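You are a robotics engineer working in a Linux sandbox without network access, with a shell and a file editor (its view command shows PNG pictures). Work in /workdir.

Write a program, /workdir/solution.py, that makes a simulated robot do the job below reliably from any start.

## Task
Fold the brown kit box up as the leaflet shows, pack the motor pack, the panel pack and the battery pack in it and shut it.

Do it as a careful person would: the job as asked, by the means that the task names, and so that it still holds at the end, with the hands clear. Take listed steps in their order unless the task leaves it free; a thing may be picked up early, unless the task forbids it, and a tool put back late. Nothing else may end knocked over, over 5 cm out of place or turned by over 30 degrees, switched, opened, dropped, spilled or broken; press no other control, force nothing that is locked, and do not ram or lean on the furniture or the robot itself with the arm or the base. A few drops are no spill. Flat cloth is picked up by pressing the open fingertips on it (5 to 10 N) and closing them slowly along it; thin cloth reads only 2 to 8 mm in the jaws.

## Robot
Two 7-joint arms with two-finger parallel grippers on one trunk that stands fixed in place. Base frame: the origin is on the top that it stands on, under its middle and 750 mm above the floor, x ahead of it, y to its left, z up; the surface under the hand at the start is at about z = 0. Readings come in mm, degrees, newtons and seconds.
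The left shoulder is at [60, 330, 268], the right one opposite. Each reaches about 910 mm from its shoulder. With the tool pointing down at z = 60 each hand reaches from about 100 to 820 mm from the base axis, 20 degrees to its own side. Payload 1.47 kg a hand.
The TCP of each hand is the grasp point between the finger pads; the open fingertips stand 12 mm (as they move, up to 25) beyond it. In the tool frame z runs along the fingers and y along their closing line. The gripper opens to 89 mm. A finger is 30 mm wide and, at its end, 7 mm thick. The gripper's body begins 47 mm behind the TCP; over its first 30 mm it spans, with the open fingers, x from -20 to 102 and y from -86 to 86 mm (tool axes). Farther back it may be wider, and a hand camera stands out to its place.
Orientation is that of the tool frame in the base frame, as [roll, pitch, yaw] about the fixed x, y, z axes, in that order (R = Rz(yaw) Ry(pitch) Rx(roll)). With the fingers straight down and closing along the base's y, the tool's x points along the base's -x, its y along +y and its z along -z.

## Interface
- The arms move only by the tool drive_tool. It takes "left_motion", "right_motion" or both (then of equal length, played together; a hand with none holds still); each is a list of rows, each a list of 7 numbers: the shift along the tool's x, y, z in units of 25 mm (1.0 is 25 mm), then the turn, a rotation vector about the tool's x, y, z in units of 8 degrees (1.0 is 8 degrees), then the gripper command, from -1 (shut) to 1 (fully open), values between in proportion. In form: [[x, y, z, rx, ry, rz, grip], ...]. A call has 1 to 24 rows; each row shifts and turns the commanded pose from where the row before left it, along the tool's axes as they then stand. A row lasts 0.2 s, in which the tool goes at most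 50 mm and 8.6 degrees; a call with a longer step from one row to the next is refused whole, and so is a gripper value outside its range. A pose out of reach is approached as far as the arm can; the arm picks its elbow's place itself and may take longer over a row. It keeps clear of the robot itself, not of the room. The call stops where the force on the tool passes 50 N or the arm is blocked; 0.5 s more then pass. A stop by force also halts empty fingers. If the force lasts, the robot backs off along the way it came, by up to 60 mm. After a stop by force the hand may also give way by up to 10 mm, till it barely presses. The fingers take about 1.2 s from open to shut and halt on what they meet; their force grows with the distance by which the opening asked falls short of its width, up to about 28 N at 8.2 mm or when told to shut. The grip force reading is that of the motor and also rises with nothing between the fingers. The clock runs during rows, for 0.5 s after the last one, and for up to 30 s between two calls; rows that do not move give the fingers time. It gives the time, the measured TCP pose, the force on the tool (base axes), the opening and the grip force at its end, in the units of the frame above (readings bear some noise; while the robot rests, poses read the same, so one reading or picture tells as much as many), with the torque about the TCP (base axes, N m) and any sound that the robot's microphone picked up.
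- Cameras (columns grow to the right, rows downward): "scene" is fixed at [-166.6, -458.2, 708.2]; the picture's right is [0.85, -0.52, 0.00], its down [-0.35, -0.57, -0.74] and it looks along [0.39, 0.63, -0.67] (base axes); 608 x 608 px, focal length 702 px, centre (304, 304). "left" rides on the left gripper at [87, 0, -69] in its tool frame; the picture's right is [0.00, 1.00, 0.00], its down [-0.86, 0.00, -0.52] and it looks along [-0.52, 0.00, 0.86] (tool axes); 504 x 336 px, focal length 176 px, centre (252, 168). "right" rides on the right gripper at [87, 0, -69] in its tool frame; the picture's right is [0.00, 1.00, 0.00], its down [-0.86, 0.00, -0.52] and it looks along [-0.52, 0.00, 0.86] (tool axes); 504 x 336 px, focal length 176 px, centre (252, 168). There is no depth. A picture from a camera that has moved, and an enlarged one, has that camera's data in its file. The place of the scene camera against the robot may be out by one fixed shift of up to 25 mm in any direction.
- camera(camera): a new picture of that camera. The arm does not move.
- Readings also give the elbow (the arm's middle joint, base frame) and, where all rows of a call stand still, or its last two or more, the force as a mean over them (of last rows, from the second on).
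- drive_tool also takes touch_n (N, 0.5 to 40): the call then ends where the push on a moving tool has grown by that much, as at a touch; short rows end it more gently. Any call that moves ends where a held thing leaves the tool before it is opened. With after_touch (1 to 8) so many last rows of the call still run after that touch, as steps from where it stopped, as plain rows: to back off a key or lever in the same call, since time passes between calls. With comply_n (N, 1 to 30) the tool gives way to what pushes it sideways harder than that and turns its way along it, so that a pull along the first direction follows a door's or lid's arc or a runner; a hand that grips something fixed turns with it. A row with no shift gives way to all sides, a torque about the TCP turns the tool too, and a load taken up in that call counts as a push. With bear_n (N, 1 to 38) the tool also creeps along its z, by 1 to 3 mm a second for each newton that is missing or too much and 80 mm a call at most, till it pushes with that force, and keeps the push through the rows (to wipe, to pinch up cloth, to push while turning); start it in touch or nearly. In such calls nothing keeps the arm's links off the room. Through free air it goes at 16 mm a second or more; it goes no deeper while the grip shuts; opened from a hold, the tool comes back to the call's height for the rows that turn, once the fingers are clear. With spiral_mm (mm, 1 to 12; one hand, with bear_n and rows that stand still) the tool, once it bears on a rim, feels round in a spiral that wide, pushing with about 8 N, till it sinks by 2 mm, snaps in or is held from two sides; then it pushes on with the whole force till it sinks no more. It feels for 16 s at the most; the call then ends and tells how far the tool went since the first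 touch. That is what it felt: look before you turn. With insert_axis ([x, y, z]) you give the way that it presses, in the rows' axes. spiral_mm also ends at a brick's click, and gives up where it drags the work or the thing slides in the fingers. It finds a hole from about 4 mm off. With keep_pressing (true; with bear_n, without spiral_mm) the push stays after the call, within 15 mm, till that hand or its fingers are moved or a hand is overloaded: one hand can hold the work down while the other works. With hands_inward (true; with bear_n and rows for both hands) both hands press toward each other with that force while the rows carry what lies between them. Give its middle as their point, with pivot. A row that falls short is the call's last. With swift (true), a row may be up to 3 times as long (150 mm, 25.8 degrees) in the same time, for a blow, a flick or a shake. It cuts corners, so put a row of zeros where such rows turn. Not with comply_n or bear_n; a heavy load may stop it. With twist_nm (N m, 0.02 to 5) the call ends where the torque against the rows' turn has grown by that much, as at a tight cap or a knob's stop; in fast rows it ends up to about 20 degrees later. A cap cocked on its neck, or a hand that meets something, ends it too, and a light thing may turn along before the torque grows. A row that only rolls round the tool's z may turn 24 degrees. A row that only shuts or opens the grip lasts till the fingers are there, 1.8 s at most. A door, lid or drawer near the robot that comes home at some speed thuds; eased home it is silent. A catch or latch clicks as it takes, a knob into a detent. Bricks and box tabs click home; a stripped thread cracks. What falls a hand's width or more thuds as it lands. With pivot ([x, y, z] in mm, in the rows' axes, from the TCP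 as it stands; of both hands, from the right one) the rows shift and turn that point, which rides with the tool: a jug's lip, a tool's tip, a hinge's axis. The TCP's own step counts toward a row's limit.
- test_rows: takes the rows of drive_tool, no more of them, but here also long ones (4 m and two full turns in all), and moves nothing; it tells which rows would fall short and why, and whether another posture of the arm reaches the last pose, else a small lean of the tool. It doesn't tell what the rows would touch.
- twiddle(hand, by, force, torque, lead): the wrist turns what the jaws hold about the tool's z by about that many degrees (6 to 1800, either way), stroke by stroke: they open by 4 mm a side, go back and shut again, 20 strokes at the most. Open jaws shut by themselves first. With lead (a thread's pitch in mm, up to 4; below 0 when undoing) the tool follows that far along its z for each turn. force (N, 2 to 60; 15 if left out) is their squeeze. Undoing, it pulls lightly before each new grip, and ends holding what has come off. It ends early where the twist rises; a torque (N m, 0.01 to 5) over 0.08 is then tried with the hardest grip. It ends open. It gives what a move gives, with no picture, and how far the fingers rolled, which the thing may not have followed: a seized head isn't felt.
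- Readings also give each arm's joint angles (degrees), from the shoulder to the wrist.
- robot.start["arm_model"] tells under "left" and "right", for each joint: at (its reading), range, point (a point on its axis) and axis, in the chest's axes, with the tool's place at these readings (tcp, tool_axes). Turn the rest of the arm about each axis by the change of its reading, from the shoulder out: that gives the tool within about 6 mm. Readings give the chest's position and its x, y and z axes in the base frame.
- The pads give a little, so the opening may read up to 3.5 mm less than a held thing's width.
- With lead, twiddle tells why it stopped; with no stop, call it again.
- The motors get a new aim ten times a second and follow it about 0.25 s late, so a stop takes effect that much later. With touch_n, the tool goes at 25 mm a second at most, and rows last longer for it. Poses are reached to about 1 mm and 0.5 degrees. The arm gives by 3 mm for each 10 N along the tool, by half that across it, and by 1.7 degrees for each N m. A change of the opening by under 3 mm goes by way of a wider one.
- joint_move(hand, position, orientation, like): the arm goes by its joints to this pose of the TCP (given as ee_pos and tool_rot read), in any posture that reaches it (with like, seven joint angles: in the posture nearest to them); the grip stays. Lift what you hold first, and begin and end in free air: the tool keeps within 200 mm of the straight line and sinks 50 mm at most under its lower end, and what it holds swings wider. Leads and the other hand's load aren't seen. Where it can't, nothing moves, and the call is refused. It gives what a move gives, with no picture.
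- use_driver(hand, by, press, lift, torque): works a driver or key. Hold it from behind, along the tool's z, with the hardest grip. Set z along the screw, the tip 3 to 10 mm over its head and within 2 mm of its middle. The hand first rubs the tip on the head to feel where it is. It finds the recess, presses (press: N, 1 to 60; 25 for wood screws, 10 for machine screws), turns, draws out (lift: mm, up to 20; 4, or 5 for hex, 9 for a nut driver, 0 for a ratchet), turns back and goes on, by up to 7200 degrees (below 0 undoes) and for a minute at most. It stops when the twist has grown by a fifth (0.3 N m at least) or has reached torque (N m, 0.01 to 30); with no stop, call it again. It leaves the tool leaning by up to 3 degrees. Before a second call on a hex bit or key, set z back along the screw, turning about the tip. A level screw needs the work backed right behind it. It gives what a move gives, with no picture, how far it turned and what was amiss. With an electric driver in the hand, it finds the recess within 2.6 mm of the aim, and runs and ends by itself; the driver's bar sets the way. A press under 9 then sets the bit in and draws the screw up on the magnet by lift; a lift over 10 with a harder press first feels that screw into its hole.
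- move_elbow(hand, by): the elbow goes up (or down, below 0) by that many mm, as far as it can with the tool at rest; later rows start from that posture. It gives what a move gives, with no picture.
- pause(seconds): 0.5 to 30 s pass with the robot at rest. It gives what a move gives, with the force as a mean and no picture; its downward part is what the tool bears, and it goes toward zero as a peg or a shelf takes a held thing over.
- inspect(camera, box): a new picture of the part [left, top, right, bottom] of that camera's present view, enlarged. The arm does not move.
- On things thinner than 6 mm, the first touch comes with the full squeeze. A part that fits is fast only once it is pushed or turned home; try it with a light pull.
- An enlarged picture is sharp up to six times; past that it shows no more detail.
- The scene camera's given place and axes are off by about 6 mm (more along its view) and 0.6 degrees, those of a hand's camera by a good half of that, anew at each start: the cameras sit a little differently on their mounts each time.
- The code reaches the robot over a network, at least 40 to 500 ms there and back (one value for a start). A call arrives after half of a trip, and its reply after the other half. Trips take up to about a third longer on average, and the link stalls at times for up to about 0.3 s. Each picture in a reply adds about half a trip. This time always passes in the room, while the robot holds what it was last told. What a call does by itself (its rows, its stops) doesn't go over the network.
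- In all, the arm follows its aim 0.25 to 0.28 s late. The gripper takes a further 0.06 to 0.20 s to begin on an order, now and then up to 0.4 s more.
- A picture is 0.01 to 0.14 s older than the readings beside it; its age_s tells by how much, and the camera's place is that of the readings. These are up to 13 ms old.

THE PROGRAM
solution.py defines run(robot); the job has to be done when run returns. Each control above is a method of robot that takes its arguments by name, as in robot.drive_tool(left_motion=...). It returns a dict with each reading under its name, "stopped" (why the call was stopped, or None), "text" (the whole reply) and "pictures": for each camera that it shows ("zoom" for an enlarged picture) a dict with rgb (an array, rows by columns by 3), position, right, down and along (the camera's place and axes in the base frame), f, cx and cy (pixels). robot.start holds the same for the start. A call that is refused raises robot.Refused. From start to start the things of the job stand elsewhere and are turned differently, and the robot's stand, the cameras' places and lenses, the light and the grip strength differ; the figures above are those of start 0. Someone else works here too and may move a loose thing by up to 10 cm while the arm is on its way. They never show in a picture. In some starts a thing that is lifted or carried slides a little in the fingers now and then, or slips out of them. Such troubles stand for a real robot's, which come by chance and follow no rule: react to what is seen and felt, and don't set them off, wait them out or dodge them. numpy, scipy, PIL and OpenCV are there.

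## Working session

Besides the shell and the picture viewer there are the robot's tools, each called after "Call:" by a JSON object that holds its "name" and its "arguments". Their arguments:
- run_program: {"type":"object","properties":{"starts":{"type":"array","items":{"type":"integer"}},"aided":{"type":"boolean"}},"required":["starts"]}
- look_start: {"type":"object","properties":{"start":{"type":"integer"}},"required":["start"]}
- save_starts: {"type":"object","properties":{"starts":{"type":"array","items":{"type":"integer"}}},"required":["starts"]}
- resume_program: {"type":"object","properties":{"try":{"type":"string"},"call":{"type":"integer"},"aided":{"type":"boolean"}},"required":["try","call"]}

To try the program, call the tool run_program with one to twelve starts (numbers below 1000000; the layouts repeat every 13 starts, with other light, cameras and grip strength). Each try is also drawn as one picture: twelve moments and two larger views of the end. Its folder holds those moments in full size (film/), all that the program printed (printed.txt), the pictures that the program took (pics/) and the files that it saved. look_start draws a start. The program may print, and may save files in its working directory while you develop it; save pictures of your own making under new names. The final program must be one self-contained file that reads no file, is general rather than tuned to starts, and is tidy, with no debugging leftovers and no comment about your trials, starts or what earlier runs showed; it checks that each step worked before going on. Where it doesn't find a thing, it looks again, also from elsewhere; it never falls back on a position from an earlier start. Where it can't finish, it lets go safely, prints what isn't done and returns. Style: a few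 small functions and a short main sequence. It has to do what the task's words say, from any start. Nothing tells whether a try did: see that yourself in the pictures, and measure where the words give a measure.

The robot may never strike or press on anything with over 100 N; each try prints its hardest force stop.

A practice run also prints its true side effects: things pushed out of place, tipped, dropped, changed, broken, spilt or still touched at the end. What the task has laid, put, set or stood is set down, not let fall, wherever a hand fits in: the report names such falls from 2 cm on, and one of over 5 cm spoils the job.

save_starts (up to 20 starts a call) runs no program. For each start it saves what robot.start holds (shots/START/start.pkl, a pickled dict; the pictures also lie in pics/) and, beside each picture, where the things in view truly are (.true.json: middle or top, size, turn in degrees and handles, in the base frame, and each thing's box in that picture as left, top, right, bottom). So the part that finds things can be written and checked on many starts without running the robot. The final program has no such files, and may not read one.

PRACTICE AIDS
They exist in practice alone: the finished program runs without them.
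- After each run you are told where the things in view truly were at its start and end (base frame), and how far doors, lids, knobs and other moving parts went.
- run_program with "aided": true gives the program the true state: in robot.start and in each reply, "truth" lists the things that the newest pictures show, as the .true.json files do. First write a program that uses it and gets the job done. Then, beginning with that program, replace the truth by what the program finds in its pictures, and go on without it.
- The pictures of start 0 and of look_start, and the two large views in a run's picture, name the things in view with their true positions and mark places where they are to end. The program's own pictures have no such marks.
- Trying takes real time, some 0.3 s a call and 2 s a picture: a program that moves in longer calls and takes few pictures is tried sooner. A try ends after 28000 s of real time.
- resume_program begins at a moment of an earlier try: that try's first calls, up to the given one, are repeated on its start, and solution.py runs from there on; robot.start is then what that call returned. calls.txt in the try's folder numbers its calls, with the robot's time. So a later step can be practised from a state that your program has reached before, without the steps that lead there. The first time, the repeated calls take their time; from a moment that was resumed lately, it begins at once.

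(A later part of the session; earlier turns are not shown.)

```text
truly, parts that move: brown kit box left back ear turns from 90 (shut) to 0 (open) degrees: 0 at the start, -22.7 to 172 on the way, 91.2 at the end; brown kit box left lid wing turns from 90 (shut) to 0 (open) degrees: 0 at the start, 0 to 172 on the way, 91.9 at the end; brown kit box left side turns from 90 (shut) to 0 (open) degrees: 0 at the start, 0 to 145.6 on the way, 91.2 at the end; brown kit box left front ear turns from 90 (shut) to 0 (open) degrees: -0 at the start, -22.8 to 145.6 on the way, 89.6 at the end; brown kit box lid turns from 90 (shut) to 0 (open) degrees: 0 at the start, -0.2 to 91.5 on the way, 91.5 at the end; brown kit box back wall turns from 90 (shut) to 0 (open) degrees: -0 at the start, -1.1 to 90.6 on the way, 87.4 at the end; brown kit box lid flap turns from 90 (shut) to 0 (open) degrees: 0 at the start, 0 to 114.2 on the way, 88 at the end; brown kit box front wall turns from 90 (shut) to 0 (open) degrees: -0 at the start, -0.1 to 90.6 on the way, 89.4 at the end
transfer: stopped in row 7 (left hand): the held thing left the tool; the commanded pose is now the measured one
far_wing: the edge slipped off the pad

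start 154: the program ran to its end; ended at 835 s after 484 calls; force stops 0; side effects: battery pack was let fall 2 cm into its place; picture: runs/080_start154/film.png
truly, at the start (base frame, mm): brown kit box middle [158.0, 107.0, 2.0], turned 7.0 degrees; motor pack middle [90.0, -182.0, 22.0], turned -78.0 degrees; brown kit box inside top [157.0, 109.0, 3.0], turned 7.0 degrees; panel pack middle [167.0, -173.0, 17.0], turned -87.0 degrees; battery pack middle [245.0, -163.0, 18.0], turned -75.0 degrees; box leaflet middle [440.0, 1.0, 133.0], turned -84.0 degrees; brown kit box right side middle [277.0, 123.0, 2.0], turned to 0.0 degrees (shut 90.0, open 0.0); brown kit box right front ear middle [290.0, 26.0, 2.0], turned to -0.0 degrees (shut 90.0, open 0.0); brown kit box right back ear middle [265.0, 217.0, 2.0], turned to 0.0 degrees (shut 90.0, open 0.0); pack board middle [167.0, -173.0, 4.0], turned -83.0 degrees; brown kit box right lid wing middle [242.0, 309.0, 2.0], turned to 0.0 degrees (shut 90.0, open 0.0); brown kit box front wall middle [170.0, 12.0, 2.0], turned to -0.0 degrees (shut 90.0, open 0.0); brown kit box wall top middle [173.0, -15.0, 2.0], turned to -0.0 degrees (shut 90.0, open 0.0); brown kit box inner wall middle [177.0, -41.0, 2.0], turned to 0.0 degrees (shut 90.0, open 0.0); brown kit box back wall middle [145.0, 202.0, 2.0], turned to -0.0 degrees (shut 90.0, open 0.0)
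truly, at the end (base frame, mm): brown kit box lid middle [190.0, 67.0, 51.0], turned to 91.1 degrees (shut 90.0, open 0.0); brown kit box wall top middle [183.0, -8.0, 50.0], turned to 88.1 degrees (shut 90.0, open 0.0); brown kit box lid flap middle [184.0, 0.0, 33.0], turned to 88.4 degrees (shut 90.0, open 0.0); brown kit box left lid wing middle [100.0, 73.0, 33.0], turned to 94.1 degrees (shut 90.0, open 0.0); brown kit box back wall middle [197.0, 132.0, 26.0], turned to 87.6 degrees (shut 90.0, open 0.0); brown kit box inner wall middle [183.0, -4.0, 26.0], turned to 91.0 degrees (shut 90.0, open 0.0); brown kit box front wall middle [183.0, -11.0, 26.0], turned to 89.4 degrees (shut 90.0, open 0.0); brown kit box right lid wing middle [280.0, 55.0, 33.0], turned to 95.4 degrees (shut 90.0, open 0.0); brown kit box left side middle [94.0, 70.0, 26.0], turned to 91.5 degrees (shut 90.0, open 0.0); brown kit box right side middle [286.0, 51.0, 26.0], turned to 89.5 degrees (shut 90.0, open 0.0); box leaflet middle [440.0, 1.0, 133.0], turned -84.0 degrees; pack board middle [168.0, -173.0, 4.0], turned -83.0 degrees
truly, parts that move: brown kit box right side turns from 90 (shut) to 0 (open) degrees: 0 at the start, 0 to 145.8 on the way, 89.5 at the end; brown kit box right front ear turns from 90 (shut) to 0 (open) degrees: -0 at the start, -23.8 to 151.2 on the way, 89.6 at the end; brown kit box right back ear turns from 90 (shut) to 0 (open) degrees: 0 at the start, -23.8 to 172 on the way, 91.9 at the end; brown kit box right lid wing turns from 90 (shut) to 0 (open) degrees: 0 at the start, 0 to 172 on the way, 95.4 at the end; brown kit box front wall turns from 90 (shut) to 0 (open) degrees: -0 at the start, -0.2 to 90.6 on the way, 89.4 at the end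; brown kit box wall top turns from 90 (shut) to 0 (open) degrees: -0 at the start, -0 to 96.1 on the way, 88.1 at the end; brown kit box inner wall turns from 90 (shut) to 0 (open) degrees: 0 at the start, 0 to 109.4 on the way, 91 at the end; brown kit box back wall turns from 90 (shut) to 0 (open) degrees: -0 at the start, -0.6 to 90.7 on the way, 87.6 at the end

start 155: the program ran to its end; ended at 881 s after 561 calls; force stops 1, the hardest at 50 N; side effects: none; picture: runs/080_start155/film.png
truly, at the start (base frame, mm): brown kit box middle [99.0, -163.0, 2.0], turned 20.0 degrees; motor pack middle [377.0, -578.0, 22.0], turned 66.0 degrees; brown kit box inside top [98.0, -161.0, 3.0], turned 20.0 degrees; panel pack middle [309.0, -540.0, 17.0], turned 57.0 degrees; battery pack middle [241.0, -502.0, 18.0], turned 69.0 degrees; box leaflet middle [438.0, -115.0, 133.0], turned -75.0 degrees; brown kit box right side middle [212.0, -121.0, 2.0], turned to 0.0 degrees (shut 90.0, open 0.0); brown kit box right back ear middle [179.0, -32.0, 2.0], turned to 0.0 degrees (shut 90.0, open 0.0); brown kit box right front ear middle [246.0, -213.0, 2.0], turned to -0.0 degrees (shut 90.0, open 0.0); brown kit box right lid wing middle [137.0, 53.0, 2.0], turned to 0.0 degrees (shut 90.0, open 0.0); brown kit box back wall middle [66.0, -73.0, 2.0], turned to -0.0 degrees (shut 90.0, open 0.0); brown kit box front wall middle [132.0, -253.0, 2.0], turned to -0.0 degrees (shut 90.0, open 0.0); brown kit box wall top middle [141.0, -279.0, 2.0], turned to -0.0 degrees (shut 90.0, open 0.0); yellow t-shirt middle [101.0, -1023.0, 36.0]; brown kit box inner wall middle [151.0, -304.0, 2.0], turned to -0.0 degrees (shut 90.0, open 0.0);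 brown kit box lid middle [35.0, 12.0, 2.0], turned to -0.0 degrees (shut 90.0, open 0.0)
truly, at the end (base frame, mm): brown kit box lid middle [187.0, 65.0, 52.0], turned to 90.1 degrees (shut 90.0, open 0.0); brown kit box wall top middle [181.0, -11.0, 50.0], turned to 88.2 degrees (shut 90.0, open 0.0); brown kit box back wall middle [192.0, 130.0, 26.0], turned to 87.4 degrees (shut 90.0, open 0.0); brown kit box left lid wing middle [96.0, 68.0, 34.0], turned to 93.2 degrees (shut 90.0, open 0.0); brown kit box right lid wing middle [277.0, 54.0, 35.0], turned to 95.9 degrees (shut 90.0, open 0.0); brown kit box inner wall middle [182.0, -7.0, 26.0], turned to 90.9 degrees (shut 90.0, open 0.0); brown kit box front wall middle [181.0, -14.0, 26.0], turned to 89.4 degrees (shut 90.0, open 0.0); brown kit box left back ear middle [122.0, 130.0, 26.0], turned to 91.6 degrees (shut 90.0, open 0.0); brown kit box left side middle [90.0, 65.0, 26.0], turned to 89.6 degrees (shut 90.0, open 0.0); brown kit box right side middle [283.0, 50.0, 26.0], turned to 89.7 degrees (shut 90.0, open 0.0); box leaflet middle [440.0, -114.0, 133.0], turned -76.0 degrees
truly, parts that move: brown kit box right side turns from 90 (shut) to 0 (open) degrees: 0 at the start, 0 to 144.4 on the way, 89.7 at the end; brown kit box right back ear turns from 90 (shut) to 0 (open) degrees: 0 at the start, -20.1 to 172 on the way, 91.8 at the end; brown kit box right front ear turns from 90 (shut) to 0 (open) degrees: -0 at the start, -20.1 to 147.3 on the way, 89.6 at the end; brown kit box right lid wing turns from 90 (shut) to 0 (open) degrees: 0 at the start, 0 to 172 on the way, 95.9 at the end; brown kit box back wall turns from 90 (shut) to 0 (open) degrees: -0 at the start, -0.6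 to 90.6 on the way, 87.4 at the end; brown kit box front wall turns from 90 (shut) to 0 (open) degrees: -0 at the start, -0.2 to 90.6 on the way, 89.4 at the end; brown kit box wall top turns from 90 (shut) to 0 (open) degrees: -0 at the start, -0 to 96.6 on the way, 88.2 at the end; brown kit box inner wall turns from 90 (shut) to 0 (open) degrees: -0 at the start, -0 to 109.3 on the way, 90.9 at the end
drag_blank: stopped in row 18 (right hand): the force on the tool passed its limit at 50 N (the readings are from after the stop); the commanded pose is now the measured one
```

```bash
cd /workdir; ls runs | tail -20; ls runs/080_start143 runs/080_start143/pics | head -120; cmp solution.py dev/old/v080/solution.py && echo same
```

```text
079_start132
079_start133
079_start135
079_start137
079_start138
079_start139
079_start140
079_start142
080_start143
080_start144
080_start145
080_start147
080_start148
080_start149
080_start150
080_start151
080_start152
080_start153
080_start154
080_start155
runs/080_start143:
calls.txt
film
film.png
pics
printed.txt
solution.py

runs/080_start143/pics:
000_left.json
000_left.png
000_right.json
000_right.png
000_scene.json
000_scene.png
005_left.json
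005_left.png
006_right.json
006_right.png
012_left.json
012_left.png
013_right.json
013_right.png
016_left.json
016_left.png
017_right.json
017_right.png
029_left.json
029_left.png
030_right.json
030_right.png
033_left.json
033_left.png
034_right.json
034_right.png
048_left.json
048_left.png
049_right.json
049_right.png
050_left.json
050_left.png
051_right.json
051_right.png
053_right.json
053_right.png
056_right.json
056_right.png
058_right.json
058_right.png
062_left.json
062_left.png
065_left.json
065_left.png
067_left.json
067_left.png
070_left.json
070_left.png
071_right.json
071_right.png
077_left.json
077_left.png
078_right.json
078_right.png
085_left.json
085_left.png
086_right.json
086_right.png
106_left.json
106_left.png
107_right.json
107_right.png
123_left.json
123_left.png
125_right.json
125_right.png
127_left.json
127_left.png
128_right.json
128_right.png
135_left.json
135_left.png
136_right.json
136_right.png
140_left.json
140_left.png
141_right.json
141_right.png
166_left.json
166_left.png
167_right.json
167_right.png
179_left.json
179_left.png
180_right.json
180_right.png
183_left.json
183_left.png
184_right.json
184_right.png
209_left.json
209_left.png
210_right.json
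210_right.png
214_left.json
214_left.png
215_right.json
215_right.png
225_left.json
225_left.png
226_right.json
226_right.png
253_left.json
253_left.png
254_right.json
254_right.png
257_left.json
257_left.png
258_right.json
258_right.png
267_left.json
same
```

```bash
cd /workdir; cat solution.py | sed -n 1,460p
```

```text
"""Folds the kit box, packs the three packs in it and shuts it.

The work is done in the box's frame: origin at the middle of its floor, y toward the lid, x away from
the robot ("far"). It is mirrored if need be, so that hand N is always the one at the lid's end and
hand F the one at the front wall's. The box is found by fitting a model of its hinged panels to the
hand cameras' pictures. Lengths are in mm, angles in degrees, forces in N.
"""
import re
from contextlib import suppress

import cv2
import numpy as np
from scipy.spatial.transform import Rotation

X, Y, Z = np.eye(3)
WIDE = 89.0                      # the jaws' full opening


# ---- Poses and arms ----

class Failed(Exception):
    """An action did not go as it should."""


def vec(*v):
    return np.array(v, float)


def unit(v):
    return np.asarray(v, float) / np.linalg.norm(v)


def turn(axis, degrees):
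    return Rotation.from_rotvec(unit(axis) * np.radians(degrees)).as_matrix()


def sin(degrees):
    return np.sin(np.radians(degrees))


def cos(degrees):
    return np.cos(np.radians(degrees))


def tool(camera_side, lean_x=0, lean_y=0, spin=0):
    """Tool axes: fingers down, the wrist leaning toward +x and +y by these angles."""
    z = -unit([np.tan(np.radians(lean_x)), np.tan(np.radians(lean_y)), 1])
    x = turn(Z, spin) @ camera_side
    x = unit(x - z * (x @ z))
    return np.stack([x, np.cross(z, x), z], 1)


def tip_length(opening):
    """How far the fingertips stand beyond the TCP; they swing on 55 mm links."""
    return np.sqrt(55 ** 2 - (opening / 2 - 9) ** 2) - 29.9


def at_tip(point, axes, opening, side=None, out=0.0):
    """The pose that puts the middle between the fingertips on a point; with side, the
    inner edge of the fingertip on that side (or the place `out` mm behind that edge)."""
    tcp = point - axes[:, 2] * tip_length(opening)
    if side is not None:
        tcp = tcp - axes[:, 1] * np.sign(axes[:, 1] @ side) * (opening / 2 + out)
    return tcp, axes, opening


def between(a, b, step=40.0, rows=1):
    """Evenly spaced poses from a (left out) to b, each within a row's limits."""
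    swing = Rotation.from_matrix(a[1].T @ b[1]).as_rotvec()
    n = int(max(rows, np.ceil(np.linalg.norm(b[0] - a[0]) / step), np.ceil(np.degrees(np.linalg.norm(swing)) / 8.4)))
    return [(a[0] + (b[0] - a[0]) * t, a[1] @ Rotation.from_rotvec(swing * t).as_matrix(), b[2])
            for t in np.arange(1, n + 1) / n]


def shifted(pose, by, opening=None):
    return pose[0] + by, pose[1], pose[2] if opening is None else opening


class Frame:
    """A frame on the table; y may be mirrored."""

    def __init__(self, x=0.0, y=0.0, yaw=0.0, mirror=1):
        self.origin, self.yaw, self.mirror = vec(x, y, 0), yaw, mirror
        self.flip = np.diag([1.0, mirror, 1.0])
        self.axes = turn(Z, yaw) @ self.flip

    def out(self, pose):
        return self.origin + self.axes @ pose[0], self.axes @ pose[1] @ self.flip, pose[2]

    def into(self, pose):
        return self.axes.T @ (pose[0] - self.origin), self.axes.T @ pose[1] @ self.flip, pose[2]


class Rig:
    """The two arms. Poses are (TCP, tool axes, opening) in self.frame."""

    def __init__(self, robot):
        self.robot, self.reply, self.frame = robot, robot.start, Frame()
        self.side, self.carrying, self.clicks = {'N': 'left', 'F': 'right'}, False, 0
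        self.aim = {side: self.read(side) for side in ('left', 'right')}
        self.cameras, self.clutter, self.angle = {}, np.zeros((0, 3)), dict.fromkeys(PANELS, 0.0)

    def read(self, side):
        axes = Rotation.from_euler('xyz', self.reply[side + '_tool_rot'], degrees=True).as_matrix()
        return vec(*self.reply[side + '_ee_pos']), axes, self.reply[side + '_opening']

    def pose(self, hand):
        return self.frame.into(self.read(self.side[hand]))

    def goal(self, hand):
        return self.frame.into(self.aim[self.side[hand]])

    def force(self, hand):
        return self.frame.axes.T @ vec(*self.reply[self.side[hand] + '_contact_force'])

    def joints(self, hand):
        return vec(*self.reply[self.side[hand] + '_joint angles'])

    def rows(self, side, path):
        """The rows of drive_tool for a path in the base frame."""
        rows, (p, r, _) = [], self.aim[side]
        for q, s, opening in path:
            swing = np.degrees(Rotation.from_matrix(r.T @ s).as_rotvec())
            grip = np.clip(2 * opening / WIDE - 1, -1, 1)
            rows.append([float(v) for v in (*(r.T @ (q - p) / 25), *(swing / 8), grip)])
            p, r = q, s
        return rows

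    def move(self, step=40.0, options=None, **routes):
        """Takes each named hand through its poses; two hands keep in step. False if stopped."""
        here = {hand: self.goal(hand) for hand in routes}
        paths = {self.side[hand]: [] for hand in routes}
        for i in range(max(map(len, routes.values()))):
            there = {hand: route[min(i, len(route) - 1)] for hand, route in routes.items()}
            n = max(len(between(here[hand], there[hand], step)) for hand in routes)
            for hand in routes:
                paths[self.side[hand]] += map(self.frame.out, between(here[hand], there[hand], step, n))
            here = there
        while any(paths.values()):
            motions = {side + '_motion': self.rows(side, path[:24]) for side, path in paths.items()}
            wanted = {side: paths.get(side, [aim] * max(map(len, paths.values()))) for side, aim in self.aim.items()}
            self.reply = self.robot.drive_tool(**motions, **(options or {}))
            stopped = self.reply['stopped']
            self.clicks += sum(heard.count('click') for heard in re.findall(r'heard: (.*)', self.reply['text']))
            short = [float(mm) for mm in re.findall(r'short by ([\d.]+) mm', self.reply['text'])]
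            for side, path in paths.items():
                self.aim[side] = path[:24][-1]
                if stopped or options or np.linalg.norm(self.reply[side + '_contact_force']) < 2:
                    self.aim[side] = self.read(side)[:2] + self.aim[side][2:]
            if stopped:
                self.aim = {side: self.read(side)[:2] + aim[2:] for side, aim in self.aim.items()}
            if max(short, default=0) > 6:
                raise Failed('a pose was out of reach')
            if stopped and 'left the tool' in stopped and not self.carrying:
                row = int(re.search(r'row (\d+)', stopped).group(1))
                paths = {side: between(self.aim[side], path[row - 1], rows=3) + path[row:] for side, path in wanted.items()}
            elif stopped and (not options or 'as was asked' not in stopped):
                raise Failed(stopped)
            elif stopped:
                return False
            else:
                paths = {side: path[24:] for side, path in paths.items()}
        return True

    def press(self, hand, by):
        """Shifts the aim of a hand that is in touch with something."""
        pose = shifted(self.goal(hand), by)
        self.move(**{hand: [pose]})
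        self.aim[self.side[hand]] = self.frame.out(pose)

    def swing(self, hand, pose, like=None):
        """Goes by the joints, in the posture nearest to `like`."""
        side = self.side[hand]
        p, r, _ = self.frame.out(pose)
        self.reply = self.robot.joint_move(
            hand=side, position=p.tolist(), orientation=Rotation.from_matrix(r).as_euler('xyz', degrees=True).tolist(),
            **({'like': list(like)} if like is not None else {}))
        self.aim[side] = self.read(side)[:2] + self.aim[side][2:]
        if self.reply['stopped']:
            raise Failed(self.reply['stopped'])


# ---- The model of the box and the packs, and how it is fitted to pictures ----

def across(*rows):
    """An outline that is the same on both sides of x = 0, from rows of (half width, y)."""
    return [*rows, *[(-x, y) for x, y in rows[::-1]]]


def blank():
    """The panels: what each hangs on, a point of its crease, the way out from there, its flat outline."""
    panels = {'floor': (None, (0, 71.7), -Y, across((96.3, 71.7), (96.3, -71.5))),
              'front wall': ('floor', (0, -71.5), -Y, across((98, -71.5), (98, -119.3))),
              'wall top': ('front wall', (0, -119.3), -Y, across((95.5, -119.3), (95, -126.3))),
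              'inner wall': ('wall top', (0, -126.3), -Y, across((95, -126.3), (92, -172.6))),
              'back wall': (None, (0, 71.7), Y, across((95, 71.7), (95, 119.9))),
              'lid': ('back wall', (0, 119.9), Y, across((92, 119.9), (92, 252.6))),
              'flap': ('lid', (0, 252.6), Y, across((88, 252.6), (76, 293)))}
    for name, side in (('far ', 1), ('near ', -1)):
        for part, parent, crease, out, outline in (
                ('side', 'floor', (96.3, 0), X, [(96.3, -68.5), (145, -68.5), (145, 68.5), (96.3, 68.5)]),
                ('front ear', name + 'side', (0, -68.2), -Y, [(100, -68.2), (143.7, -68.2), (143.7, -108), (134, -127.5), (100, -127.5)]),
                ('back ear', name + 'side', (0, 68.2), Y, [(99, 68.2), (143.7, 68.2), (143.7, 105), (134, 124.7), (99, 124.7)]),
                ('tab', 'inner wall', (0, -172), -Y, [(35, -172), (72, -172), (69, -175.8), (38, -175.8)]),
                ('wing', 'lid', (92, 0), X, [(92, 126), (107, 131.5), (120, 146), (132.3, 171), (132.3, 231.5), (92, 248)])):
            panels[name + part] = parent, np.multiply(crease, (side, 1)), out * (side, 1, 1), np.multiply(outline, (side, 1))
    return {name: (parent, vec(*crease, 1.5), np.cross(out, Z), np.array([[(*outline[min(i, len(outline) - 1)], z) for i in range(6)] for z in (0, 3)]))
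            for name, (parent, crease, out, outline) in panels.items()}


PANELS = blank()
GRID = np.moveaxis(np.mgrid[-100:900:10, -800:800:10, 4:5][..., 0], 0, 2).astype(float)
CUBE = np.array([[np.roll((a, b, c), k) for a, b in ((-1, -1), (1, -1), (1, 1), (-1, 1))] for k in range(3) for c in (-1, 1)]) / 2


def faces(frame, angle):
    """The corners of both faces of every panel in the base frame, with the creases at these angles."""
    placed, corners = {None: (frame.axes, frame.origin)}, []
    swings = Rotation.from_rotvec([axis * angle[name] for name, (_, _, axis, _) in PANELS.items()], degrees=True).as_matrix()
    for swing, (name, (parent, crease, _, flat)) in zip(swings, PANELS.items()):
        axes, origin = placed[parent]
        placed[name] = axes @ swing, origin + axes @ (crease - swing @ crease)
        corners += [*(flat @ placed[name][0].T + placed[name][1])]
    return np.array(corners)


def outside(corners, rays):
    """By what angle each ray from the origin misses the convex faces; below 0 where it hits one."""
    fences = np.cross(corners, np.roll(corners, 1, 1))
    fences *= -np.sign(np.einsum('fki,fi->f', fences, corners.mean(1)))[:, None, None]
    size = np.linalg.norm(fences, axis=2, keepdims=True)
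    fences = np.where(size > 1e-6, fences, fences[:, :1]) / np.where(size > 1e-6, size, size[:, :1])
    return (fences.astype('f4') @ rays.T).max(1).min(0)


def grown(mask, pixels):
    return cv2.dilate(mask.astype('u1'), np.ones((2 * pixels + 1,) * 2, 'u1')) > 0


class Camera:
    """A camera's colour cast, taken from the green table, and how it sits on its mount."""

    def __init__(self, picture):
        rgb = picture['rgb'].reshape(-1, 3) + 1.0
        r, b = (rgb[:, ::2] / rgb[:, 1:2]).T
        self.green = np.median((rgb / rgb[:, 1:2])[(r > .6) & (r < .86) & (b > .7) & (b < 1) & (rgb[:, 1] > 50)], 0)
        self.mount = np.zeros(6)


class View:
    """A picture, labelled card (1) or table (-1), with the rays along the line between the two."""

    def __init__(self, camera, picture):
        self.camera, self.picture = camera, picture
        self.rgb = cv2.GaussianBlur(picture['rgb'].astype('f4'), (0, 0), 0.6) / camera.green.astype('f4') + 1
        r, g, b = self.rgb.transpose(2, 0, 1)
        card = (r - b > .48 * g) & (r > 1.42 * g) & (r < 2.1 * g) & (b > .5 * g) & (g > 20)
        table = (abs(r - g) < .13 * g) & (abs(b - g) < .13 * g) & (g > 28)
        self.label = card.astype('f4') - table
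        self.rim = self.contour(r - g, grown(card, 2) & grown(table, 2))

    def contour(self, signal, where):
        """The rays where a signal falls to half of its strength nearby."""
        level, points = signal - cv2.dilate(signal, np.ones((5, 5), 'u1')) / 2, []
        for step in ((0, 1), (1, 0)):
            beside = np.roll(level, np.negative(step), (0, 1))
            crossed = where & (level * beside < 0)
            points += [np.argwhere(crossed) + np.outer(level[crossed] / (level - beside)[crossed], step)]
        return self.rays(np.concatenate(points)[:, ::-1])

    def rays(self, pixels):
        picture = self.picture
        rays = np.c_[pixels + 0.5 - (picture['cx'], picture['cy']), np.full(len(pixels), picture['f'])]
        return (rays / np.linalg.norm(rays, axis=1, keepdims=True)).astype('f4')

    def place(self):
        axes = np.stack([self.picture[name] for name in ('right', 'down', 'along')], 1)
        mount = self.camera.mount
        return self.picture['position'] + axes @ mount[:3], axes @ Rotation.from_rotvec(mount[3:], degrees=True).as_matrix()

    def miss(self, corners, rays):
        """By about how many pixels the rays miss these faces."""
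        position, axes = self.place()
        return outside((corners - position) @ axes, rays) * self.picture['f']

    def project(self, points):
        position, axes = self.place()
        seen = (points - position) @ axes
        return seen[..., :2] / np.maximum(seen[..., 2:], 1) * self.picture['f'] + (self.picture['cx'] - .5, self.picture['cy'] - .5)

    def covered(self, corners):
        """The mask of the pixels that show these faces."""
        mask = np.zeros(self.label.shape, 'u1')
        for face in np.int32(self.project(corners).clip(-4000, 4000) * 4):
            cv2.fillConvexPoly(mask, face, 1, shift=2)
        return mask > 0

    def where(self, mask):
        """Which points of the table's grid lie under this mask."""
        return cv2.remap(mask.astype('u1'), self.project(GRID).astype('f4'), None, cv2.INTER_NEAREST) > 0

    def ignore(self, points):
        """Takes the card's label off these points."""
        mask = np.zeros(self.label.shape, 'u1')
        for point in np.int32(self.project(points).clip(-99, 999)):
            cv2.circle(mask, point, 11, 1, -1)
        self.label[(mask > 0) & (self.label > 0)] = 0


def climb(score, state, steps):
    """Changes the state in ever smaller steps for as long as its score grows."""
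    best = score(state)
    for scale in (16, 8, 4, 2, 1):
        before = None
        while before != best:
            before = best
            for step in (*np.diag(steps), *-np.diag(steps)):
                while (value := score(state + scale * step)) > best:
                    best, state = value, state + scale * step
    return best, state


def settle(misses, spread, scales=(4, 1.5, 0.6)):
    """The changes, each expected within its spread, that bring most of the misses to zero."""
    change, spread = np.zeros(len(spread)), np.array(spread, float)
    for scale in np.repeat(scales, 3):
        now = misses(change * spread)
        slopes = np.stack([misses((change + step) * spread) - now for step in np.diag(np.minimum(.1, .3 / spread))], 1) / np.minimum(.1, .3 / spread)
        weighted = slopes.T / (1 + (now / scale) ** 2) ** 2 / 4
        change -= np.linalg.solve(weighted @ slopes + np.eye(len(spread)), weighted @ now + change)
    return change * spread


def fit_box(views, frame, angle, cameras=()):
    """Fits the box's place and its bent creases to the card's outline, and the mounts of these cameras too."""
    bent = [name for name in angle if angle[name]]
    mounts = [camera.mount for camera in cameras]
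    rims = [view.rim[abs(view.miss(faces(frame, angle), view.rim)) < 15] for view in views]

    def changed(by):
        for camera, mount, more in zip(cameras, mounts, by[3 + len(bent):].reshape(-1, 6)):
            camera.mount = mount + more
        return (Frame(*(frame.origin[:2] + by[:2]), frame.yaw + by[2], frame.mirror),
                {**angle, **{name: angle[name] + more for name, more in zip(bent, by[3:])}})

    def misses(by):
        corners = faces(*changed(by))
        return np.concatenate([view.miss(corners, rim) for view, rim in zip(views, rims)])
    return changed(settle(misses, [20, 20, 10] + [2 if name == 'floor' else 5 for name in bent] + [4, 4, 4, .4, .4, .4] * len(cameras)))


def search_box(views, frames, angle, expected):
    """The place, and the angles of the expected creases, at which the box covers most card and least table."""
    def unpack(state):
        return Frame(*state[:3], frames[0].mirror), {**angle, **dict(zip(expected, state[3:]))}

    def score(state):
        corners = faces(*unpack(state))
        odd = abs(state[3:] - list(expected.values())).sum() + 100 * np.maximum(0, abs(state[3:] - 50) - 65).sum()
        moved = min(35, np.linalg.norm(state[:2] - frames[0].origin[:2]))
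        return sum(view.label[view.covered(corners)].sum() for view in views) - 1.5 * odd - 10 * moved
    guesses = [angle, expected] + [{**angle, 'lid': lid} for lid in (0, 25) if angle['lid'] > 30]
    starts = {(*frame.origin[:2], frame.yaw, *[guess[name] for name in expected]) for frame in frames for guess in guesses}
    return unpack(max((climb(score, vec(*start), [2, 2, 1] + [2] * len(expected)) for start in starts), key=lambda found: found[0])[1])


# size, colour (against a grey table) and place in the box
PACKS = {'motor pack': ((62, 40, 28), lambda r, g, b: (r > 2.15 * g) & (b > 0.8 * g), (-36, -23)),
         'panel pack': ((74, 52, 18), lambda r, g, b: (b > 1.25 * g) & (b > 1.35 * r), (41, -13)),
         'battery pack': ((56, 33, 19), lambda r, g, b: (r < 0.89 * g) & (b < 1.05 * g), (-39, 31))}
TALL = 45                        # a pack that stands taller than this does not fit under the lid


class Pack:
    """A block by the middle of its bottom, its turn and its size as it lies."""

    def __init__(self, bottom, yaw, size):
        self.bottom, self.yaw, self.axes, self.size = bottom, yaw, turn(Z, yaw), size
        self.faces = bottom + (CUBE + Z / 2) * size @ self.axes.T


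def patches(view, coloured):
    """The patches of a colour, white lettering included, and whether each lies on the bare table."""
    r, g, b = view.rgb.transpose(2, 0, 1)
    mask = coloured(r, g, b) & (g > 8)
    seeds = grown(~grown(~mask, 1), 11)
    mask |= seeds & (b > 0.95 * g) & (g > 1.15 * np.percentile(g[view.label < 0], 75))
    mask = ~grown(~grown(mask, 3), 3)
    for outline in cv2.findContours(mask.astype('u1'), cv2.RETR_EXTERNAL, cv2.CHAIN_APPROX_SIMPLE)[0]:
        if cv2.contourArea(outline) > 60:
            patch = cv2.fillConvexPoly(np.zeros(mask.shape, 'u1'), cv2.convexHull(outline), 1) > 0
            ground = view.label[grown(patch, 7) & ~grown(patch, 2)]
            if abs(ground).mean() > 0.4:
                yield patch, ground.mean() < -0.3


def fit_pack(view, patch, ground, size):
    """How well a pack explains a patch of the picture (1 at best), and how it then lies."""
    position, axes = view.place()
    ray = axes @ view.rays(np.argwhere(patch).mean(0)[None, ::-1])[0]
    ray /= min(ray[2], -0.1)
    start = position + ray * (ground + size[2] / 2 - position[2]) - Z * size[2] / 2
    label = np.where(patch, 1, np.interp(view.label, [-1, 0, 1], [-0.4, -0.2, -1])) / patch.sum()

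    def placed(state):
        return Pack(start + vec(*state[:2], 0) + ray * abs(state[2]), state[3], size)

    def score(state):
        return label[view.covered(placed(state).faces)].sum() - abs(state[2]) / 250
    best, state = max((climb(score, vec(0, 0, 0, yaw), [.5, .5, 1, 1]) for yaw in (0, 60, 120)), key=lambda found: found[0])
    return best, placed(state)


# ---- Basic moves ----

PARK, PARK_JOINTS = (290, 330, 330), (60, -50, -40, 130, -30, 90, 45)
LOOK_JOINTS = (62, -5, 12, 125, -5, 45, -10)


def up(pose, height):
    return shifted(pose, Z * height)


def jaws(pose, opening):
    return pose[0], pose[1], opening


def about(pose, point, axis, degrees):
    swing = turn(axis, degrees)
    return point + swing @ (pose[0] - point), swing @ pose[1], pose[2]


def poke(point, normal, axes):
    """The pose in which the shut fingers touch a panel at a point; normal points at them."""
    half = axes[:, :2] @ (vec(15, 7) * np.clip(5 * normal @ axes[:, :2], -1, 1))
    return at_tip(point + half, axes, 0)


def bench(rig, point, axes, opening=0):
    """A pose given in the (mirrored) base frame, in the box's frame."""
    return rig.frame.into(Frame(mirror=rig.frame.mirror).out(at_tip(vec(*point), axes, opening)))


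def on_bench(rig, points):
    """Points given in the box's frame, in the (mirrored) base frame."""
    return (points @ rig.frame.axes.T + rig.frame.origin) @ rig.frame.flip


def spot(rig, x, y, yaw):
    """The frame that the box has at a place given in the (mirrored) base frame."""
    return Frame(x, y * rig.frame.mirror, yaw * rig.frame.mirror, rig.frame.mirror)


def wrap(degrees):
    return (degrees + 180) % 360 - 180


def azimuth(v):
    return np.degrees(np.arctan2(v[1], v[0]))
```

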